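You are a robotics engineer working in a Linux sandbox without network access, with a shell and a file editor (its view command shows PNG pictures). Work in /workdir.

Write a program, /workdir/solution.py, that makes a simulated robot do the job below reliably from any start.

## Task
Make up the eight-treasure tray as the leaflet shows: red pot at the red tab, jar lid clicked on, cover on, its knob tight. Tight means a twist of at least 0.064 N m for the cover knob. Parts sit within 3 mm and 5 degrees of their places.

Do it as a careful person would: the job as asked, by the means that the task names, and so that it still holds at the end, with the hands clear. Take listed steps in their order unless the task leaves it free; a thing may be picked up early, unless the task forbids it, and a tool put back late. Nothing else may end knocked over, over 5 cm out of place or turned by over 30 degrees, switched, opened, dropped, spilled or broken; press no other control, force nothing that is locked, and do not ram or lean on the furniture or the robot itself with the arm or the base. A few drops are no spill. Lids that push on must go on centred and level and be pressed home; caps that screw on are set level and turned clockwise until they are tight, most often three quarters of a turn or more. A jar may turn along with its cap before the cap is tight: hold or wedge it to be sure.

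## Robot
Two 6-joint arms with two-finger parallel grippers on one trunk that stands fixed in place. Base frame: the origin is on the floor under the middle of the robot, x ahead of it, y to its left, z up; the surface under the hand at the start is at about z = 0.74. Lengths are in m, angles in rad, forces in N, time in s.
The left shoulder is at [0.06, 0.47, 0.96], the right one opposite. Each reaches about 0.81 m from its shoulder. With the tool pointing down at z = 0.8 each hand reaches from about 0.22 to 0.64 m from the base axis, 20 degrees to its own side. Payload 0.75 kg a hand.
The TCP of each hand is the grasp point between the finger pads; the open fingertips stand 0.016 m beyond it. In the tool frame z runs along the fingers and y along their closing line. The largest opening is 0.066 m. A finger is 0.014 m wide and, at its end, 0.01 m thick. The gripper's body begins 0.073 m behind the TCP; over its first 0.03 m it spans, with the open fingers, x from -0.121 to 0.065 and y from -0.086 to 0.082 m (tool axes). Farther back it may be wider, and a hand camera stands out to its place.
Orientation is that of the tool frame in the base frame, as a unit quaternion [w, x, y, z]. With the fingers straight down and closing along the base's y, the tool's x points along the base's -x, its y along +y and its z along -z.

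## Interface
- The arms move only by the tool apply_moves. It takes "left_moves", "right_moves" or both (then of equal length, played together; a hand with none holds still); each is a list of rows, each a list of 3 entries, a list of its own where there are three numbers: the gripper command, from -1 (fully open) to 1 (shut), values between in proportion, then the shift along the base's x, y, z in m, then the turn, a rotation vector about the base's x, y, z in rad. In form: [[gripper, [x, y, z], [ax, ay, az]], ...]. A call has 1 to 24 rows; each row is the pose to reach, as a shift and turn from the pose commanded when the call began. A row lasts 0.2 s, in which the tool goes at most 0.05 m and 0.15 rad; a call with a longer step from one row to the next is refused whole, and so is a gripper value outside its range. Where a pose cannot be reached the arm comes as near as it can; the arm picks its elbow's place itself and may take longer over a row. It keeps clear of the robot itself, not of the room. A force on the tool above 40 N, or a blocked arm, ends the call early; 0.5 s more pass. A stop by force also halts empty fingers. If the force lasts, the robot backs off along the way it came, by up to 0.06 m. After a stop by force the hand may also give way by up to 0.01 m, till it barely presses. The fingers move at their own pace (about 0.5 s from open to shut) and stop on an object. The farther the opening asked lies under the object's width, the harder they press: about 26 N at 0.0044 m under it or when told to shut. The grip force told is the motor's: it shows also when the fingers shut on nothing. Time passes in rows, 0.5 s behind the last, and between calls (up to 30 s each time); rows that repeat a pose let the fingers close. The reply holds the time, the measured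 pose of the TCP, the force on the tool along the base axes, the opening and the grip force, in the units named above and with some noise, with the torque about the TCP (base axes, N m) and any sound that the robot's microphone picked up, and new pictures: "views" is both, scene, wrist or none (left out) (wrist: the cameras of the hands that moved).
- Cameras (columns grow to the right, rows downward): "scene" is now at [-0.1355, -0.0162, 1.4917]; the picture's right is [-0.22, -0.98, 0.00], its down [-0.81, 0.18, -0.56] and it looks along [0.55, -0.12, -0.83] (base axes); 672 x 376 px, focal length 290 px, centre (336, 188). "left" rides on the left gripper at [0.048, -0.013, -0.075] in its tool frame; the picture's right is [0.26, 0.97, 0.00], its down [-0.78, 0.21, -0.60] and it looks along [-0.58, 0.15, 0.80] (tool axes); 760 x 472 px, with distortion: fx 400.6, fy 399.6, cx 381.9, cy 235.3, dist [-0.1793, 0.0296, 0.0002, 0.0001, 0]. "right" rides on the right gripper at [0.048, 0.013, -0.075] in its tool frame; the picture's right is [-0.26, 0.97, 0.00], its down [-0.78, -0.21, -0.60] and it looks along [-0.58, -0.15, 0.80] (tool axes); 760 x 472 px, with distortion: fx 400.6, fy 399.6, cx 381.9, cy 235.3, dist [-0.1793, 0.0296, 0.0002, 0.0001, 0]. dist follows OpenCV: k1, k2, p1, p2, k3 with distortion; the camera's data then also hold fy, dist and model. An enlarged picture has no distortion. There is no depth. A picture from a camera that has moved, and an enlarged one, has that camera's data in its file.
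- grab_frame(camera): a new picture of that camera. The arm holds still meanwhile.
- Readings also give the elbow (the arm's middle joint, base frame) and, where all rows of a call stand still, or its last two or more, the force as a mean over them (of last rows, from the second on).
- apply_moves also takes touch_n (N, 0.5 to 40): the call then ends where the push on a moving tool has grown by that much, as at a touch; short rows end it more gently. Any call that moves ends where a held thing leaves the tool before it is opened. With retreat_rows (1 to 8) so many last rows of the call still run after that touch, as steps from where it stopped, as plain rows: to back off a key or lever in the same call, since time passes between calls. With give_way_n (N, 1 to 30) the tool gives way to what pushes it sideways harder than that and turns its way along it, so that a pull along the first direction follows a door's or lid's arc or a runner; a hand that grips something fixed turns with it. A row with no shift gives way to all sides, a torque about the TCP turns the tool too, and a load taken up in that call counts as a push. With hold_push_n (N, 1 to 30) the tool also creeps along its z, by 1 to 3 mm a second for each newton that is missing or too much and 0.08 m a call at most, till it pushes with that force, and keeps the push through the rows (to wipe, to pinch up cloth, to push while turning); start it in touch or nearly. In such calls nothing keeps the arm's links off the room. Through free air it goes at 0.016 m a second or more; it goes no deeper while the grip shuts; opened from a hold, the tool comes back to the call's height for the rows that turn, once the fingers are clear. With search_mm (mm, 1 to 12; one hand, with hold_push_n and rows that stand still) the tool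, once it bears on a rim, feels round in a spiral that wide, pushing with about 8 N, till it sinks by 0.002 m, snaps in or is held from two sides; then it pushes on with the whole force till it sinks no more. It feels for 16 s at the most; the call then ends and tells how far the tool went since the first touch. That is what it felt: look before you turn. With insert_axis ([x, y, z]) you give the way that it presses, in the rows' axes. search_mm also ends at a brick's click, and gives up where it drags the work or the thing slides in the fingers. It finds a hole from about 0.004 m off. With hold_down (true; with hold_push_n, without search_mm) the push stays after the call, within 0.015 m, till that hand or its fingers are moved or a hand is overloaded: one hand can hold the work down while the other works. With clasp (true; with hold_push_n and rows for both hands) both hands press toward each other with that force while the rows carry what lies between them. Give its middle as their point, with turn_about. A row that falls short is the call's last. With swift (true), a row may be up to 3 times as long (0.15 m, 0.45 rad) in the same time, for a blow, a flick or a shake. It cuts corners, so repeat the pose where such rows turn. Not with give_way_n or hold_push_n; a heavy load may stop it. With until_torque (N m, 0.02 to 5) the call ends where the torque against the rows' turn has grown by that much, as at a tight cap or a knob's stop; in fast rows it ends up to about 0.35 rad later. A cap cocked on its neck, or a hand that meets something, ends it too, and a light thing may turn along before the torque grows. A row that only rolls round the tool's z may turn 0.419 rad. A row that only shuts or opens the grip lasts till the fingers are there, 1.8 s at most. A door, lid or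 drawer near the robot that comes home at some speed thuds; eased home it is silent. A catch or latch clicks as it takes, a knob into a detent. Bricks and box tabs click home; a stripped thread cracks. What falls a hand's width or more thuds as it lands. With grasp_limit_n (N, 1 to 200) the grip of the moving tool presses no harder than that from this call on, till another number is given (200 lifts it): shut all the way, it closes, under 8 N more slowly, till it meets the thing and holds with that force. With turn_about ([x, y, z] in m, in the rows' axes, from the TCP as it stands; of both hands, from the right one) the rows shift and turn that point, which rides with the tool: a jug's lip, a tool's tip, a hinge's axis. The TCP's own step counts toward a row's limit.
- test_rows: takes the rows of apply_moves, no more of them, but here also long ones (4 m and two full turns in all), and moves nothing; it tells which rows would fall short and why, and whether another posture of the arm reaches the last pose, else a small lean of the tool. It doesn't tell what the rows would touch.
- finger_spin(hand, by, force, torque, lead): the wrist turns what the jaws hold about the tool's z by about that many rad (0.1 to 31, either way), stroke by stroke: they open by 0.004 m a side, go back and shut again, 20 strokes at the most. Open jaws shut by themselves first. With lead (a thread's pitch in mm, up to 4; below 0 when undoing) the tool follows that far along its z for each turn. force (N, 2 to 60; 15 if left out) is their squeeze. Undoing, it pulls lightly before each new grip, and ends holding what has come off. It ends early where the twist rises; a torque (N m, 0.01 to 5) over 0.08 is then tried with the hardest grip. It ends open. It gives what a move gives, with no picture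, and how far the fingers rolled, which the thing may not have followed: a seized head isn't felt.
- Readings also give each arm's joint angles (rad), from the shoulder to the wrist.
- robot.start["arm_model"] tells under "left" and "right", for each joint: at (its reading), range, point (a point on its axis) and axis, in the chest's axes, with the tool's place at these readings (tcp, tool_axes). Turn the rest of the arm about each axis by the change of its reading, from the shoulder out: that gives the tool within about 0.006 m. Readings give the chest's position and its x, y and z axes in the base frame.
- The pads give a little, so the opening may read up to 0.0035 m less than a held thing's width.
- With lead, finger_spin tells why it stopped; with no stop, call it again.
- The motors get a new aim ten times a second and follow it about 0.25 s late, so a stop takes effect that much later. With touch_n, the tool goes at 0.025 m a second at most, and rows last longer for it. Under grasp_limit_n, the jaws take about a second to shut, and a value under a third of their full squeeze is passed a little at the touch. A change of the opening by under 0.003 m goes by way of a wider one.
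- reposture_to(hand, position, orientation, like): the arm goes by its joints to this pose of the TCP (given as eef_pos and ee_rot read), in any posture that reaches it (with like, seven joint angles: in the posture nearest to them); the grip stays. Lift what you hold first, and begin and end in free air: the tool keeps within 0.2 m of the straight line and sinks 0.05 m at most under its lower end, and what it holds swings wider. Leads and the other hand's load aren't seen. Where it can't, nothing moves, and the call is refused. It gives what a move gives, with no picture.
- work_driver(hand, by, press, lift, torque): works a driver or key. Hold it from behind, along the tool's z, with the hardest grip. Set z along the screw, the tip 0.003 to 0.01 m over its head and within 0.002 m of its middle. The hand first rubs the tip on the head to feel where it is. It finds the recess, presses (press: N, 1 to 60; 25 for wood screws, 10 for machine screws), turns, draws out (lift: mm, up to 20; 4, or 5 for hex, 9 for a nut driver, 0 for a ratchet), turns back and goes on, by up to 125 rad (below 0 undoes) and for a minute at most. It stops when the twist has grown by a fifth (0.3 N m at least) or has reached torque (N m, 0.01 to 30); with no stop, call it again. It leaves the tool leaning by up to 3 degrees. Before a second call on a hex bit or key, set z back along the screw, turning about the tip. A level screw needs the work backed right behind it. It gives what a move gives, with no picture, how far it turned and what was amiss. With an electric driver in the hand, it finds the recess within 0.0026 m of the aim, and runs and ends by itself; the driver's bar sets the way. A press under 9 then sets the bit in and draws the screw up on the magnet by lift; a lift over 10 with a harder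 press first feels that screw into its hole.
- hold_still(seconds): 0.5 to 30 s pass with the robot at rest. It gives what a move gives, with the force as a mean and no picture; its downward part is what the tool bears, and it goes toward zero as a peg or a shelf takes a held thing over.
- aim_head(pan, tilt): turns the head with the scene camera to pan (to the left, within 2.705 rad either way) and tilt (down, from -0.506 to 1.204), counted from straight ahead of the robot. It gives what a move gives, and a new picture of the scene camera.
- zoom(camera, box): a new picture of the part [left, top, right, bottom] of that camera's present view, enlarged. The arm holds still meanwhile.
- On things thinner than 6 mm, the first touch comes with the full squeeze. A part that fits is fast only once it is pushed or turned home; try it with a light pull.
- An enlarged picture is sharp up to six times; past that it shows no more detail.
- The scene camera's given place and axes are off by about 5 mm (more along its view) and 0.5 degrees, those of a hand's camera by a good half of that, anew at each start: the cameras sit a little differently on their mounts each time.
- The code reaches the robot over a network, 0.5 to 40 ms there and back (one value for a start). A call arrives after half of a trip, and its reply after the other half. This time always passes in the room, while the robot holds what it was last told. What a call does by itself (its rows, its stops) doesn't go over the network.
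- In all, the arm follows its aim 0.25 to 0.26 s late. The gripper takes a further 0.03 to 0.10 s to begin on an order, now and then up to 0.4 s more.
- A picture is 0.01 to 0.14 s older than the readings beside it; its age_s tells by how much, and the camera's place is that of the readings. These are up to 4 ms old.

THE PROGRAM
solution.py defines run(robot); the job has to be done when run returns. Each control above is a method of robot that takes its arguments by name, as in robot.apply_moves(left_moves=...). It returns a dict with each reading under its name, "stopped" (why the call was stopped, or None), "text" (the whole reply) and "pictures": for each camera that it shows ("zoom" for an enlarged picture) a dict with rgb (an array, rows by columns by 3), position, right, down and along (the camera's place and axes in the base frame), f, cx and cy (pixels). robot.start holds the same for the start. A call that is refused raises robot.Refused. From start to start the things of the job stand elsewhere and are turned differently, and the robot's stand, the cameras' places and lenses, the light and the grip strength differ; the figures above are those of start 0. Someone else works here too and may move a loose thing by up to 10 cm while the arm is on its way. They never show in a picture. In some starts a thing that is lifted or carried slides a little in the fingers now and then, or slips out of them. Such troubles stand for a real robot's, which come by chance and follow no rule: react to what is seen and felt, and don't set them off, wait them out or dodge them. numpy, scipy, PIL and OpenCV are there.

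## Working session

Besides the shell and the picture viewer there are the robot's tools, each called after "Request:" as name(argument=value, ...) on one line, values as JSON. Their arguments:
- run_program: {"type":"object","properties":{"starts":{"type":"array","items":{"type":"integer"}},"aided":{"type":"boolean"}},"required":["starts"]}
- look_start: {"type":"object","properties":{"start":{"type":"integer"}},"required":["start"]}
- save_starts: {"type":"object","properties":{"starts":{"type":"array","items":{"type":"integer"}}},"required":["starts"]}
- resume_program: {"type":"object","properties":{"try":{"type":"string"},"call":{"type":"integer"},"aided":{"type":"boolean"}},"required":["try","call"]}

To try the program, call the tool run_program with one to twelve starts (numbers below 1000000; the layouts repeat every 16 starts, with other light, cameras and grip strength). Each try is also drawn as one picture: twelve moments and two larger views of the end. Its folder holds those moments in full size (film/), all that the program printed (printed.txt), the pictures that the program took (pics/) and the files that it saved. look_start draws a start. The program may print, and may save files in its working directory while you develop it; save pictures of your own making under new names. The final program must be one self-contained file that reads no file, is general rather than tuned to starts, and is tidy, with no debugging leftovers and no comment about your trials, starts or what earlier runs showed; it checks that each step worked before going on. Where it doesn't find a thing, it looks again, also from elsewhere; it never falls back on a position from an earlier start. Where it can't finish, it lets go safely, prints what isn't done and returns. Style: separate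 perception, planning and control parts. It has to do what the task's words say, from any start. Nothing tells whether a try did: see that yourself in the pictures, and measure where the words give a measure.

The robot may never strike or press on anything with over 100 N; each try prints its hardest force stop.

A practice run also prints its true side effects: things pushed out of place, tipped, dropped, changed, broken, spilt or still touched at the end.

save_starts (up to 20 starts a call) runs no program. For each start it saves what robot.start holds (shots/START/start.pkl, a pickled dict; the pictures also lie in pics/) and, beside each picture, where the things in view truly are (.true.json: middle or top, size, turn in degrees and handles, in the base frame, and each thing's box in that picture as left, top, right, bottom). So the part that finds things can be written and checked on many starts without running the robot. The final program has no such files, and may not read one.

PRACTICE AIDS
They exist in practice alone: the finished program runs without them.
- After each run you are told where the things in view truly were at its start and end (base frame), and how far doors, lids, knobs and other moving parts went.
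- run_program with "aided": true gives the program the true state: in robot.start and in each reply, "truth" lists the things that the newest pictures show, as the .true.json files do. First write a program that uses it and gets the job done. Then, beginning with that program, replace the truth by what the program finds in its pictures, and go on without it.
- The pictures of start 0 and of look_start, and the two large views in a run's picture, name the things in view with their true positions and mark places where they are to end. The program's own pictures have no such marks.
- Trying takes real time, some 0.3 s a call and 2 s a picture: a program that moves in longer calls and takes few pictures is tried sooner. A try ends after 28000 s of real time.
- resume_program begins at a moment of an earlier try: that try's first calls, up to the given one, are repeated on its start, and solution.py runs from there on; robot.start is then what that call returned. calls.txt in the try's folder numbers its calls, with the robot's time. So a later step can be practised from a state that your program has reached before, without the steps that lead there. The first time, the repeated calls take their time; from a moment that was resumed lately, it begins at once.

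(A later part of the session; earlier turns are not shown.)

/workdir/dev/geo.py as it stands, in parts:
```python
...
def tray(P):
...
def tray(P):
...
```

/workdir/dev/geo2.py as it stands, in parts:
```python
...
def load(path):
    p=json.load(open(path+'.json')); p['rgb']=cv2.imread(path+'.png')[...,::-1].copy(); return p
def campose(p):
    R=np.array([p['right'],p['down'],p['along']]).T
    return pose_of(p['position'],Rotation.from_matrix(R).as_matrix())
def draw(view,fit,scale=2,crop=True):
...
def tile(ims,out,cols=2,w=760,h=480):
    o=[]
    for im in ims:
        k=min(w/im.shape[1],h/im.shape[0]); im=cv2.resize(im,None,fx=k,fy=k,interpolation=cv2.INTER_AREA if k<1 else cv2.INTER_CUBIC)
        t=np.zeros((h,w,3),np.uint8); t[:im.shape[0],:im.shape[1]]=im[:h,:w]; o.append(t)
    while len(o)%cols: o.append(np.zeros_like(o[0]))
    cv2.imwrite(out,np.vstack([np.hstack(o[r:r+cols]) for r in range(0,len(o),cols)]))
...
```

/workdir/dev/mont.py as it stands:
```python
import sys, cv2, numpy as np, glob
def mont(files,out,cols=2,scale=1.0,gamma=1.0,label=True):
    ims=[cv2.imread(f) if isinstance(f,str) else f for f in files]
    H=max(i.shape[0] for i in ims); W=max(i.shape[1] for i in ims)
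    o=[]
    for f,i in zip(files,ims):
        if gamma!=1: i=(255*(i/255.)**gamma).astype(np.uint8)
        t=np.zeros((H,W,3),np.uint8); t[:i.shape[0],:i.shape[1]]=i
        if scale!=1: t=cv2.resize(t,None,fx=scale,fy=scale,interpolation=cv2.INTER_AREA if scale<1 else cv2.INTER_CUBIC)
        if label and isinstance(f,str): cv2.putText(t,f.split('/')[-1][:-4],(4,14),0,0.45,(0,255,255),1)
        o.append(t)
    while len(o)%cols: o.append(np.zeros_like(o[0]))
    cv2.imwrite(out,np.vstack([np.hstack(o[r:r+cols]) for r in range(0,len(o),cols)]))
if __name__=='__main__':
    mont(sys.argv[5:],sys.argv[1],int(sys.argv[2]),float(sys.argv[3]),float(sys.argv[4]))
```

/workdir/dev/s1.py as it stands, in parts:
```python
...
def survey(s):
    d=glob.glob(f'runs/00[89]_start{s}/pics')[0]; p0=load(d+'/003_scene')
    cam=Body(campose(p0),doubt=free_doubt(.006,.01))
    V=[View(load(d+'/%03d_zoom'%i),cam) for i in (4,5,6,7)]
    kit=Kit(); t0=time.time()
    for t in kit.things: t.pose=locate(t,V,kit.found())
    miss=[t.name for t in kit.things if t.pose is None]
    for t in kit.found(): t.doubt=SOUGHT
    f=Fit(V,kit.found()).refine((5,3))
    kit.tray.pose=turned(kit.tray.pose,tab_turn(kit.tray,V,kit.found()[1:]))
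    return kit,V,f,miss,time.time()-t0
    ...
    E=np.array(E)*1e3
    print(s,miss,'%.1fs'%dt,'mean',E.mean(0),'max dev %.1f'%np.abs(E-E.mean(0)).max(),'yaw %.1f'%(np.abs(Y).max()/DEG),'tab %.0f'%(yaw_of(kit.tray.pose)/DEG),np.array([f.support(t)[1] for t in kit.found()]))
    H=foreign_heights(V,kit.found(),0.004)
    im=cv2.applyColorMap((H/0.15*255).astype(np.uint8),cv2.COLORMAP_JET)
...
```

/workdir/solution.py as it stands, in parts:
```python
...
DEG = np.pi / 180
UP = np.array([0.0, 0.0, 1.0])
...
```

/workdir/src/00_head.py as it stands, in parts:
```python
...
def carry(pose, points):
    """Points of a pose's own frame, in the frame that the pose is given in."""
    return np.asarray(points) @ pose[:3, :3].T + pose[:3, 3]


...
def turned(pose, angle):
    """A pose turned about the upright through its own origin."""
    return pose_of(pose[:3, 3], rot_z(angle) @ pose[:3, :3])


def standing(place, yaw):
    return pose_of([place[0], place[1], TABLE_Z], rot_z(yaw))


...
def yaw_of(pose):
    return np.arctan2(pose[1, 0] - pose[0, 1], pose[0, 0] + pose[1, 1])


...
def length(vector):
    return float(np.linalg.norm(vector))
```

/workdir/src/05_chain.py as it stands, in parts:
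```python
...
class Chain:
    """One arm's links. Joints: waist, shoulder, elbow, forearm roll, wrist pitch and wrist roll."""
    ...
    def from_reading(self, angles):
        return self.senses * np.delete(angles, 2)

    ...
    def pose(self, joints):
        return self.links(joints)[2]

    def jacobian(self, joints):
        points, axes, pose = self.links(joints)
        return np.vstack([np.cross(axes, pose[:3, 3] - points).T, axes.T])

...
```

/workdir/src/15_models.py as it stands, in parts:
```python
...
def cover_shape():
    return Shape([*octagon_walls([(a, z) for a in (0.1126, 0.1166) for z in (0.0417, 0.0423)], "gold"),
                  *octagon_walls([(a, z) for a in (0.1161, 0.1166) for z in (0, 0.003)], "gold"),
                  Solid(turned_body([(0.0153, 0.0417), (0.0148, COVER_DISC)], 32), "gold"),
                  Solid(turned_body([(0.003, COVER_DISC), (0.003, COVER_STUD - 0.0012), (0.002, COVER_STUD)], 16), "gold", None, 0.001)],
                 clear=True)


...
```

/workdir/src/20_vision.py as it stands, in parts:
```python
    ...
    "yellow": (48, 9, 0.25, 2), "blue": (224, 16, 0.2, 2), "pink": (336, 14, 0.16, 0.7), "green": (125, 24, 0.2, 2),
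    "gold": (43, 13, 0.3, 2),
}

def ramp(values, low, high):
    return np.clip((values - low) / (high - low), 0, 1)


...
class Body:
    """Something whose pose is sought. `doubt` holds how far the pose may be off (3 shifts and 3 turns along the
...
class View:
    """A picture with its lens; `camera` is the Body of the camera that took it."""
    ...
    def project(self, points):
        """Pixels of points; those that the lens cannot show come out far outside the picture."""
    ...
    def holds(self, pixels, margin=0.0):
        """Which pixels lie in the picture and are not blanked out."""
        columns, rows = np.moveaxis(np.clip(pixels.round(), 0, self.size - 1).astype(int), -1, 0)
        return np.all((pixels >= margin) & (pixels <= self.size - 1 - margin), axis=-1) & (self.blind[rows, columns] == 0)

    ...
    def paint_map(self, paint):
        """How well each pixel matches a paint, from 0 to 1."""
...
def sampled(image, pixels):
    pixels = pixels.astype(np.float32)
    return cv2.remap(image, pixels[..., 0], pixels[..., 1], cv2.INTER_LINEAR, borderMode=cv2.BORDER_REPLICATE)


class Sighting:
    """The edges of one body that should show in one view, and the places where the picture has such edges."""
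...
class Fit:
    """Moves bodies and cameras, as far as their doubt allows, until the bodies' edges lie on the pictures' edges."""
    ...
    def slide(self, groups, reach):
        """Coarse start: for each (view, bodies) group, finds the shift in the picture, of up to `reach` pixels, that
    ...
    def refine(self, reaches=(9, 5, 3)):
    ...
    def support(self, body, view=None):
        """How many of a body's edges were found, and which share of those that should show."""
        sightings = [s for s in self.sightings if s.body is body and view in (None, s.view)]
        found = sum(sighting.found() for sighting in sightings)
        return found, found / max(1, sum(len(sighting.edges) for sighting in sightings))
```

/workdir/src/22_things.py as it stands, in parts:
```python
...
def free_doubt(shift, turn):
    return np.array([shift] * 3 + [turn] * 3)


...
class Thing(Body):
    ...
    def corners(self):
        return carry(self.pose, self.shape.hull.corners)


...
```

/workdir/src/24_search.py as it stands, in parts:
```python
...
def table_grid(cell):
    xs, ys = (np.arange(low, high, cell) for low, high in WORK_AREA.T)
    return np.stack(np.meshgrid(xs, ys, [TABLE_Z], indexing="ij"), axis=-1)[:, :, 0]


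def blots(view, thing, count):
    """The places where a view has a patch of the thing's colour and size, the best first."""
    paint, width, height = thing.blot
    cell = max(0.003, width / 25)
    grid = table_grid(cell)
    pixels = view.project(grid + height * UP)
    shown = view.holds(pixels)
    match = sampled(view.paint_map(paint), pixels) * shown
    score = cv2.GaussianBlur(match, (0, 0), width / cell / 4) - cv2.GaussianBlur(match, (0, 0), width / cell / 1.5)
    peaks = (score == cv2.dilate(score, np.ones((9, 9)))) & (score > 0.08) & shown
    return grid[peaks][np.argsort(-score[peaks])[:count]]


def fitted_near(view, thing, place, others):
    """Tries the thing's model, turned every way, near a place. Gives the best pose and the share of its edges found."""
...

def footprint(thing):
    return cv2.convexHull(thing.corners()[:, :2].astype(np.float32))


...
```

View /workdir/tmp/a.png

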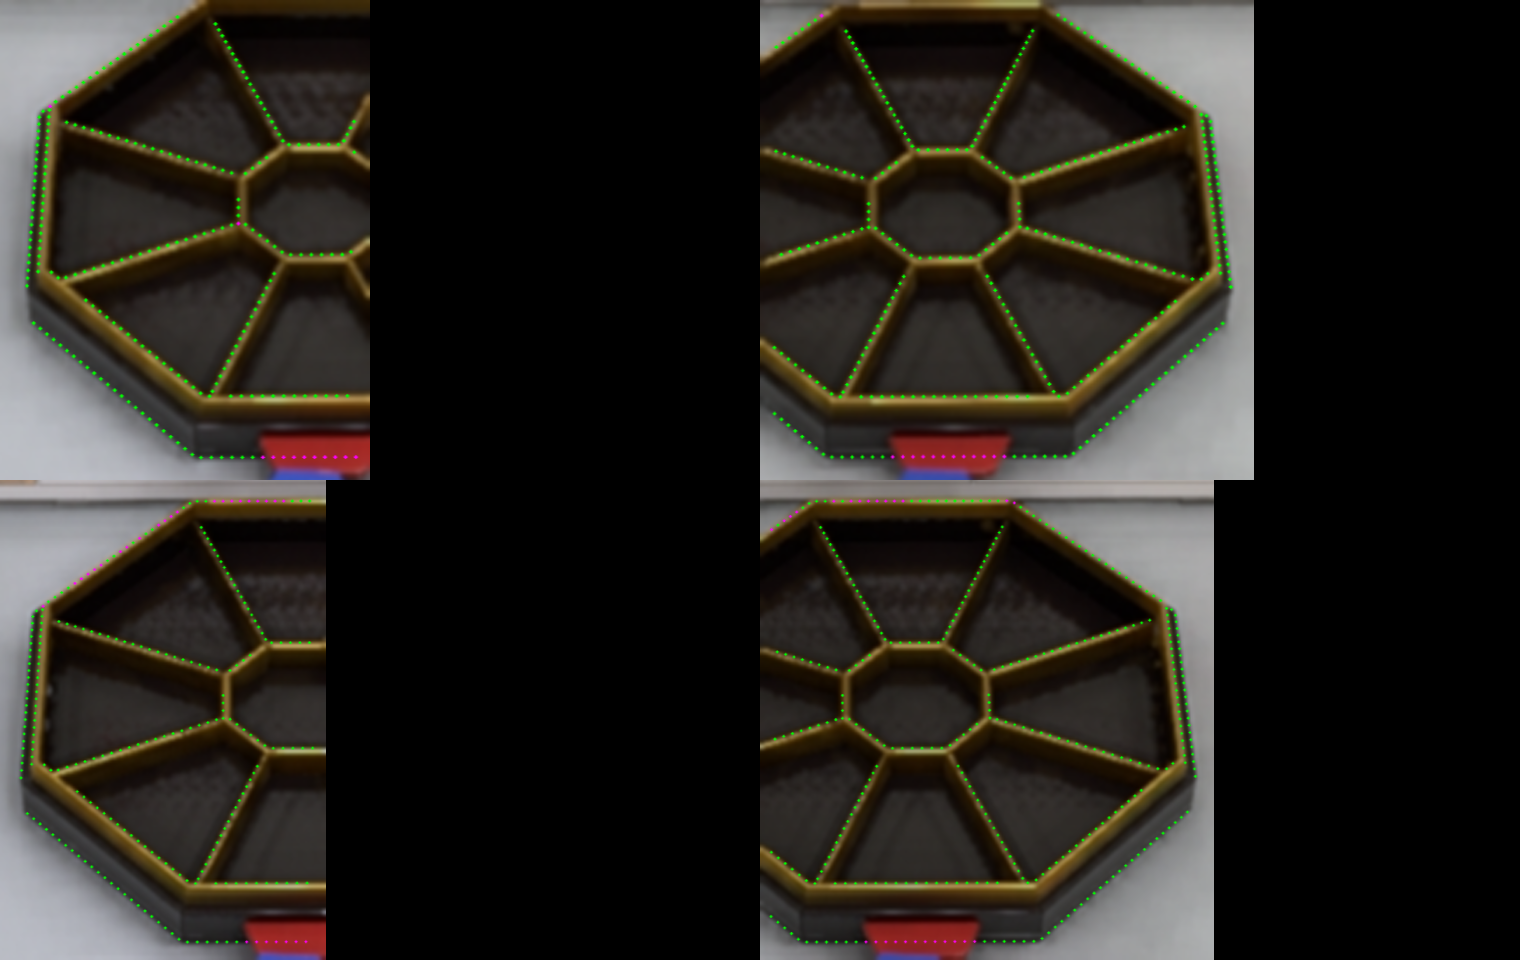

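```bash
cd /workdir; cat > dev/s2.py <<'E'
exec(open('/workdir/dev/geo2.py').read())
import time
ims=[]
for s,name,tn in ((0,'blue pot','blue snack pot'),(4,'cover','tray cover'),(8,'cover','tray cover'),(7,'cover knob','cover knob')):
  d=glob.glob(f'runs/00[89]_start{s}/pics')[0]; p0=load(d+'/003_scene')
  cam=Body(campose(p0),doubt=free_doubt(.006,.01))
  V=[View(load(d+'/%03d_zoom'%i),cam) for i in (4,5,6,7)]
  kit=Kit(); t=[t for t in kit.things if t.name==name][0]
  T={t['name']:t for t in json.load(open(f'shots/{s}/pics/000_scene.true.json'))['things']}
  print(s,name,T[tn]['centre'],T[tn]['yaw']+90)
  for k,v in enumerate(V):
    for pl in blots(v,t,5):
        t0=time.time(); p,sh=fitted_near(v,t,pl,[]); print(k,pl*1e3,None if p is None else (p[:2,3]*1e3,round(yaw_of(p)/DEG)),round(sh,2),round(time.time()-t0,2))
  t.pose=standing(T[tn]['centre'],(T[tn]['yaw']+90)*DEG); t.doubt=SOUGHT
  v=max(V,key=lambda v:v.holds(v.project(t.corners())).mean())
  f=Fit([v],[t],fixed_cameras=True).slide([(v,[t])],15).refine((7,4,3)); print(t.pose[:2,3]*1e3,f.support(t,v))
  ims.append(draw(v,f,4))
tile(ims,'tmp/a.png')
E
OMP_NUM_THREADS=1 python3 dev/s2.py 0
```

```text
0 blue pot [0.33, -0.017, 0.765] -4.0
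0 [312.  -7. 740.] (array([320.1 , -24.92]), -116) 0.7 0.32
0 [552. 626. 740.] (array([563.72, 629.56]), -110) 0.1 0.31
0 [537. 581. 740.] None 0.0 0.23
1 [312. -10. 740.] (array([321.26,  -8.27]), 109) 0.7 0.33
1 [ 444. -667.  740.] None 0.0 0.18
2 [897.  68. 740.] (array([889.87,  67.37]), 93) 0.13 0.3
2 [552. 626. 740.] None 0.0 0.23
2 [738.  35. 740.] None 0.0 0.15
2 [705. 173. 740.] None 0.0 0.15
2 [534. 578. 740.] None 0.0 0.23
3 [ 729. -121.  740.] None 0.0 0.15
3 [738.  35. 740.] None 0.0 0.28
3 [897. -58. 740.] None 0.0 0.14
[333.21 -17.42] (217, 0.9863636363636363)
4 cover [0.613, 0.336, 0.767] -1.0
0 [552. 170. 740.] None 0.0 0.11
0 [498. 110. 740.] (array([499.04, 118.26]), 20) 0.1 0.26
0 [498.  29. 740.] (array([498.26,  38.54]), 22) 0.1 0.22
0 [552. -25. 740.] (array([554.66, -28.11]), 29) 0.08 0.17
0 [399. 182. 740.] None 0.0 0.13
1 [ 522. -442.  740.] None 0.0 0.12
1 [498.  32. 740.] (array([501.44,  46.59]), 21) 0.13 0.18
1 [552. -25. 740.] None 0.0 0.09
1 [ 600. -547.  740.] None 0.0 0.08
1 [ 426. -340.  740.] None 0.0 0.1
2 [627. 338. 740.] (array([625.28, 337.61]), -1) 0.4 0.19
2 [831. 113. 740.] (array([828.56, 112.  ]), 11) 0.06 0.26
2 [834. -34. 740.] (array([829.23, -38.45]), -5) 0.07 0.18
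2 [498. 110. 740.] (array([498.28, 119.1 ]), 22) 0.09 0.22
2 [498.  32. 740.] (array([495.39,  31.02]), 24) 0.12 0.14
3 [834. -37. 740.] (array([834.14, -29.55]), 24) 0.04 0.2
3 [ 522. -442.  740.] (array([ 519.94, -438.04]), 18) 0.07 0.28
3 [498.  32. 740.] (array([498.6 ,  39.62]), 22) 0.11 0.19
3 [ 699. -145.  740.] None 0.0 0.13
3 [ 612. -133.  740.] None 0.0 0.13
[625.28 337.61] (318, 0.40458015267175573)
8 cover [0.516, 0.236, 0.767] -1.0
0 [513. 242. 740.] (array([514.51, 243.15]), -1) 0.46 0.26
0 [444.  77. 740.] (array([437.46,  68.2 ]), 23) 0.12 0.26
0 [528.  83. 740.] (array([535.02,  79.83]), 30) 0.08 0.24
0 [603.  17. 740.] (array([610.93,  15.66]), -1) 0.07 0.16
0 [459. -34. 740.] (array([472.24, -25.35]), 1) 0.1 0.18
1 [ 414. -538.  740.] None 0.0 0.12
1 [ 324. -661.  740.] None 0.0 0.09
1 [ 579. -226.  740.] (array([ 576.56, -226.08]), 34) 0.07 0.2
1 [390.  20. 740.] (array([390.51,  29.96]), 28) 0.09 0.19
1 [ 294. -646.  740.] None 0.0 0.1
2 [513. 242. 740.] (array([514.55, 242.76]), -1) 0.44 0.26
2 [852.  47. 740.] (array([852.15,  48.78]), 33) 0.06 0.22
2 [711.  17. 740.] (array([719.32,  12.72]), 9) 0.06 0.22
2 [444.  77. 740.] (array([441.09,  77.35]), 23) 0.11 0.21
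2 [603. -25. 740.] (array([614.68, -19.1 ]), 23) 0.11 0.2
3 [852. -70. 740.] (array([854.22, -66.8 ]), 15) 0.09 0.24
3 [ 711. -133.  740.] None 0.0 0.13
3 [711.  14. 740.] (array([718.76,  11.39]), 9) 0.07 0.21
3 [852.  44. 740.] (array([851.57,  50.36]), 3) 0.08 0.18
3 [ 414. -535.  740.] (array([ 408.47, -531.66]), 0) 0.09 0.18
[514.54 242.77] (345, 0.4383735705209657)
7 cover knob [0.666, -0.411, 0.753] -50.0
0 [432.  23. 740.] None 0.0 0.03
0 [309. 638. 740.] None 0.0 0.03
0 [384. 638. 740.] None 0.0 0.03
0 [306. 668. 740.] None 0.0 0.03
0 [495.  80. 740.] None 0.0 0.03
1 [ 423. -295.  740.] (array([ 423.56, -297.47]), 0) 0.33 0.04
1 [432.  23. 740.] None 0.0 0.03
1 [ 621. -652.  740.] None 0.0 0.02
1 [ 495. -454.  740.] (array([ 486.37, -443.72]), 0) 0.31 0.02
1 [ 621. -472.  740.] None 0.0 0.02
2 [432.  23. 740.] None 0.0 0.03
2 [870.  20. 740.] (array([869.44,  22.08]), 0) 0.36 0.02
2 [867. 248. 740.] (array([864.01, 249.4 ]), 0) 0.37 0.02
2 [864. 131. 740.] None 0.0 0.02
2 [726.  95. 740.] (array([724.42,  96.87]), -1) 0.38 0.02
3 [ 423. -295.  740.] None 0.0 0.03
3 [396. -85. 740.] None 0.0 0.02
3 [432.  23. 740.] None 0.0 0.02
3 [ 495. -454.  740.] None 0.0 0.03
3 [870.  20. 740.] (array([869.46,  22.32]), 0) 0.34 0.02
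[ 668.53 -411.01] (36, 0.6792452830188679)
```

View /workdir/tmp/a.png

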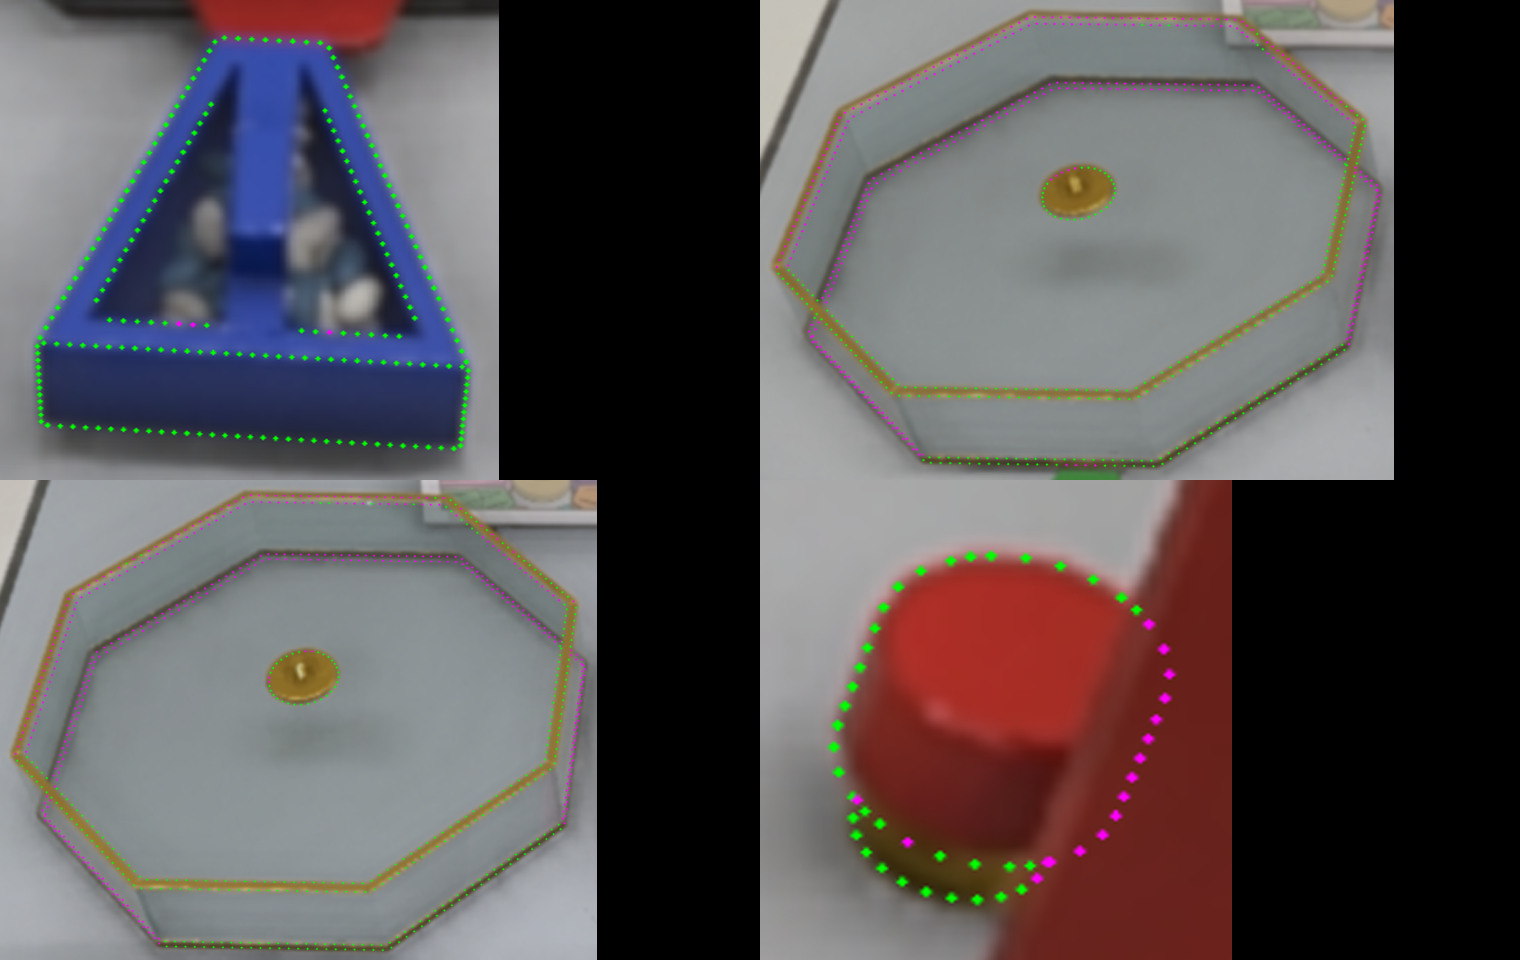

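```bash
cd /workdir; python3 - <<'E'
import re
p='src/24_search.py'; s=open(p).read()
a=s.index('def blots'); b=s.index('def footprint')
s=s[:a]+'''def blots(view, thing):
    """The places where a view has a patch of the thing's colour and size, each with its score."""
    paint, width, height = thing.blot
    cell = max(0.003, width / 25)
    grid = table_grid(cell)
    pixels = view.project(grid + height * UP)
    shown = view.holds(pixels)
    match = sampled(view.paint_map(paint), pixels) * shown
    if paint != "black":
        match *= ramp(sampled(view.hsv[..., 2], pixels), 0.0, 0.7)
    score = cv2.GaussianBlur(match, (0, 0), width / cell / 4) - cv2.GaussianBlur(match, (0, 0), width / cell / 1.5)
    peaks = (score == cv2.dilate(score, np.ones((9, 9)))) & (score > 0.06) & shown
    return zip(score[peaks], grid[peaks])


def fitted_near(view, thing, place, others):
    """Tries the thing's model, turned every way, near a place. Gives the best pose and the share of its edges found."""
    reach = (0.004 + 0.2 * thing.blot[1]) * view.focal[0] / length(place - view.eye)
    step = max(2.0, reach / 7)
    shifts = np.mgrid[-reach:reach + 0.1:step, -reach:reach + 0.1:step].reshape(2, -1).T
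    trials = []
    for yaw in np.arange(0, thing.period or 0.1, min(15 * DEG, thing.period / 6) or 1):
        body = Body(standing(place, yaw), thing.shape, SOUGHT)
        sighting = Sighting(view, body, others)
        if len(sighting.edges) >= 15:
            trials.append((sighting.contrast(shifts, 1.5 + step / 2).max() / len(sighting.edges), body))
    best = (None, 0.0)
    for contrast, body in sorted(trials, key=lambda trial: -trial[0])[:5 if thing.period > np.pi else 1]:
        if contrast > 0.05:
            fit = Fit([view], [body], others, fixed_cameras=True).slide([(view, [body])], reach).refine((7, 4, 3))
            found, share = fit.support(body)
            whole = np.mean(view.holds(view.project(carry(body.pose, thing.shape.hull.corners))))
            if found >= 15 and share * np.sqrt(whole) > best[1]:
                best = (body.pose, share * np.sqrt(whole))
    return best


def locate(thing, views, others):
    """Where the thing stands on the table according to the views, or None."""
    taken = [footprint(other) for other in others]
    leads = [(score, place, view) for view in views for score, place in blots(view, thing)
             if all(cv2.pointPolygonTest(outline, place[:2], False) < 0 for outline in taken)]
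    best, best_share = None, 0.5
    for _, place, view in sorted(leads, key=lambda lead: -lead[0])[:30]:
        pose, share = fitted_near(view, thing, place, others)
        if share > best_share:
            best, best_share = pose, share
        if best_share > 0.8:
            break
    return best


'''+s[b:]
open(p,'w').write(s)
p='src/20_vision.py'; s=open(p).read()
s=s.replace('''    "gold": (43, 13, 0.3, 2),
''','''    "gold": (43, 13, 0.3, 2), "trim": (40, 22, 0.17, 2),
''')
open(p,'w').write(s)
p='src/15_models.py'; s=open(p).read()
s=s.replace('''for z in (0.0417, 0.0423)], "gold")''','''for z in (0.0417, 0.0423)], "trim")''').replace('''for z in (0, 0.003)], "gold")''','''for z in (0, 0.003)], "trim")''')
open(p,'w').write(s)
p='dev/s1.py'; s=open(p).read()
s=s.replace("    kit.tray.pose=turned(","    f.shares=np.array([f.support(t)[1] for t in kit.found()])\n    kit.tray.pose=turned(").replace("np.array([f.support(t)[1] for t in kit.found()]))\n    H","f.shares)\n    H")
open(p,'w').write(s)
E
export OMP_NUM_THREADS=1 OPENBLAS_NUM_THREADS=1; (python3 dev/s1.py 0 1 2 3 4 5 6 7 > tmp/o1 2>&1 & python3 dev/s1.py 8 9 10 11 12 13 14 15 > tmp/o2 2>&1; wait); cat tmp/o1 tmp/o2; python3 dev/mont.py tmp/a.png 1 1 1 tmp/h0.png tmp/h8.png
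```

```text
0 [] 16.9s mean [ 2.55 -0.62] max dev 1.6 yaw 0.6 tab -180 [0.91 1.   0.94 1.   1.   0.99 0.99 0.93 0.99 0.72 0.77 1.   0.93]
1 [] 19.9s mean [-13.31  -3.32] max dev 4.3 yaw 1.0 tab 179 [0.92 1.   1.   0.97 1.   0.97 0.99 1.   0.81 0.73 0.81 1.   0.98]
2 [] 13.6s mean [ 4.56 -7.42] max dev 5.6 yaw 1.2 tab 179 [0.91 1.   0.93 0.96 1.   0.95 0.99 1.   1.   0.78 0.83 1.   0.94]
3 [] 11.3s mean [8.76 6.41] max dev 1.5 yaw 0.4 tab -180 [0.95 1.   0.99 1.   1.   0.98 0.99 0.95 0.99 0.78 0.86 1.   0.95]
4 ['cover'] 11.2s mean [ 6.34 -0.79] max dev 3.1 yaw 0.8 tab 180 [0.95 0.98 0.97 0.99 1.   0.82 0.98 0.99 0.91 0.73 1.   1.  ]
5 [] 12.9s mean [14.44 -4.19] max dev 2.1 yaw 0.7 tab -180 [0.92 1.   0.78 1.   1.   0.99 0.99 0.96 0.99 0.74 0.82 1.   0.95]
6 [] 10.9s mean [-0.46 -0.12] max dev 2.9 yaw 0.8 tab -180 [0.94 1.   1.   0.98 1.   0.99 0.99 0.99 0.97 0.8  0.84 1.   0.96]
7 [] 9.2s mean [ 0.88 -0.78] max dev 1.3 yaw 0.5 tab -180 [0.95 1.   0.99 1.   1.   1.   0.99 1.   1.   0.88 0.81 1.   0.69]
8 ['cover'] 18.9s mean [-4.65  3.78] max dev 1.5 yaw 0.4 tab 180 [0.93 1.   1.   1.   1.   1.   0.99 1.   0.95 0.88 1.   0.94]
9 [] 22.6s mean [-13.86   1.02] max dev 1.0 yaw 0.6 tab -180 [0.94 1.   0.95 0.99 1.   0.98 0.72 1.   0.93 0.79 0.8  1.   0.98]
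10 [] 11.3s mean [ 5.44 -0.46] max dev 1.4 yaw 0.7 tab -180 [0.89 1.   0.99 0.99 1.   1.   0.99 0.99 0.95 0.85 0.78 1.   1.  ]
11 [] 7.7s mean [6.24 9.36] max dev 2.2 yaw 0.8 tab -180 [0.86 1.   0.99 0.98 1.   0.97 0.98 0.98 0.98 0.76 0.78 1.   0.97]
12 ['cover'] 14.7s mean [6.26 1.77] max dev 1.1 yaw 0.5 tab -180 [0.92 1.   0.89 0.99 1.   0.96 0.99 0.99 0.95 0.8  1.   0.94]
13 [] 8.2s mean [ 4.27 -3.98] max dev 2.9 yaw 0.7 tab 180 [0.92 1.   0.98 1.   1.   1.   0.99 1.   0.99 0.82 0.78 1.   0.94]
14 [] 12.5s mean [5.25 2.88] max dev 1.5 yaw 0.5 tab -180 [0.87 0.87 0.94 0.99 1.   0.98 0.98 0.98 0.99 0.77 0.81 1.   1.  ]
15 [] 10.0s mean [ 2.47 -5.42] max dev 2.8 yaw 0.7 tab 180 [0.91 0.95 1.   0.99 1.   1.   0.99 0.94 0.99 0.74 0.74 1.   1.  ]
```

```bash
cd /workdir; cat > dev/k1.py <<'E'
exec(open('/workdir/dev/geo2.py').read())
st=pickle.load(open('shots/0/start.pkl','rb'))
X=[];Y=[];Q=[]
for f in sorted(glob.glob('runs/00[89]_start*/log.pkl')):
    for h,q0,q1,r in pickle.load(open(f,'rb')):
        c=Chain(h,st); q=c.from_reading(r[h+'_joint angles'])
        if r['stopped'] or abs(q-q1).max()>0.1: continue
        J=c.jacobian(q); X.append(q1-q); Y.append(J.T@np.r_[r[h+'_contact_force'],r[h+'_torque']]); Q.append((q,J,c.pose(q)))
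X=np.array(X);Y=np.array(Y)
for j in range(6):
    A=np.array([[x[j],1,J[2,j],J[3:,j]@np.cross(T[:3,2],-UP),np.sin(q[1]+0.197)] for x,(q,J,T) in zip(X,Q)])
    w=np.linalg.lstsq(A,Y[:,j],rcond=None)[0]; print(j,w,'res',np.std(A@w-Y[:,j]).round(3),'std',Y[:,j].std().round(3))
print(r.keys())
E
python3 dev/k1.py
```

```text
0 [-22.26   0.     0.     0.     0.05] res 0.258 std 0.284
1 [-31.3   -1.63  -4.45  -1.07  -1.46] res 0.527 std 0.643
2 [-60.46  -0.31   1.56   0.16   0.74] res 0.577 std 0.89
3 [ 8.39 -0.   -0.02  0.08  0.05] res 0.112 std 0.117
4 [12.98 -0.31  0.01 -0.04  0.72] res 0.508 std 0.542
5 [-3.13  0.   -0.   -0.    0.  ] res 0.026 std 0.034
dict_keys(['stopped', 'time_s', 'left_eef_pos', 'left_ee_rot', 'left_contact_force', 'left_torque', 'left_finger_gap', 'left_grasp_force', 'left_joint angles', 'left_elbow', 'right_eef_pos', 'right_ee_rot', 'right_contact_force', 'right_torque', 'right_finger_gap', 'right_grasp_force', 'right_joint angles', 'right_elbow', "right joints allow a turn about the tool's z of", 'chest position', 'chest axes', 'head pan, tilt'])
```

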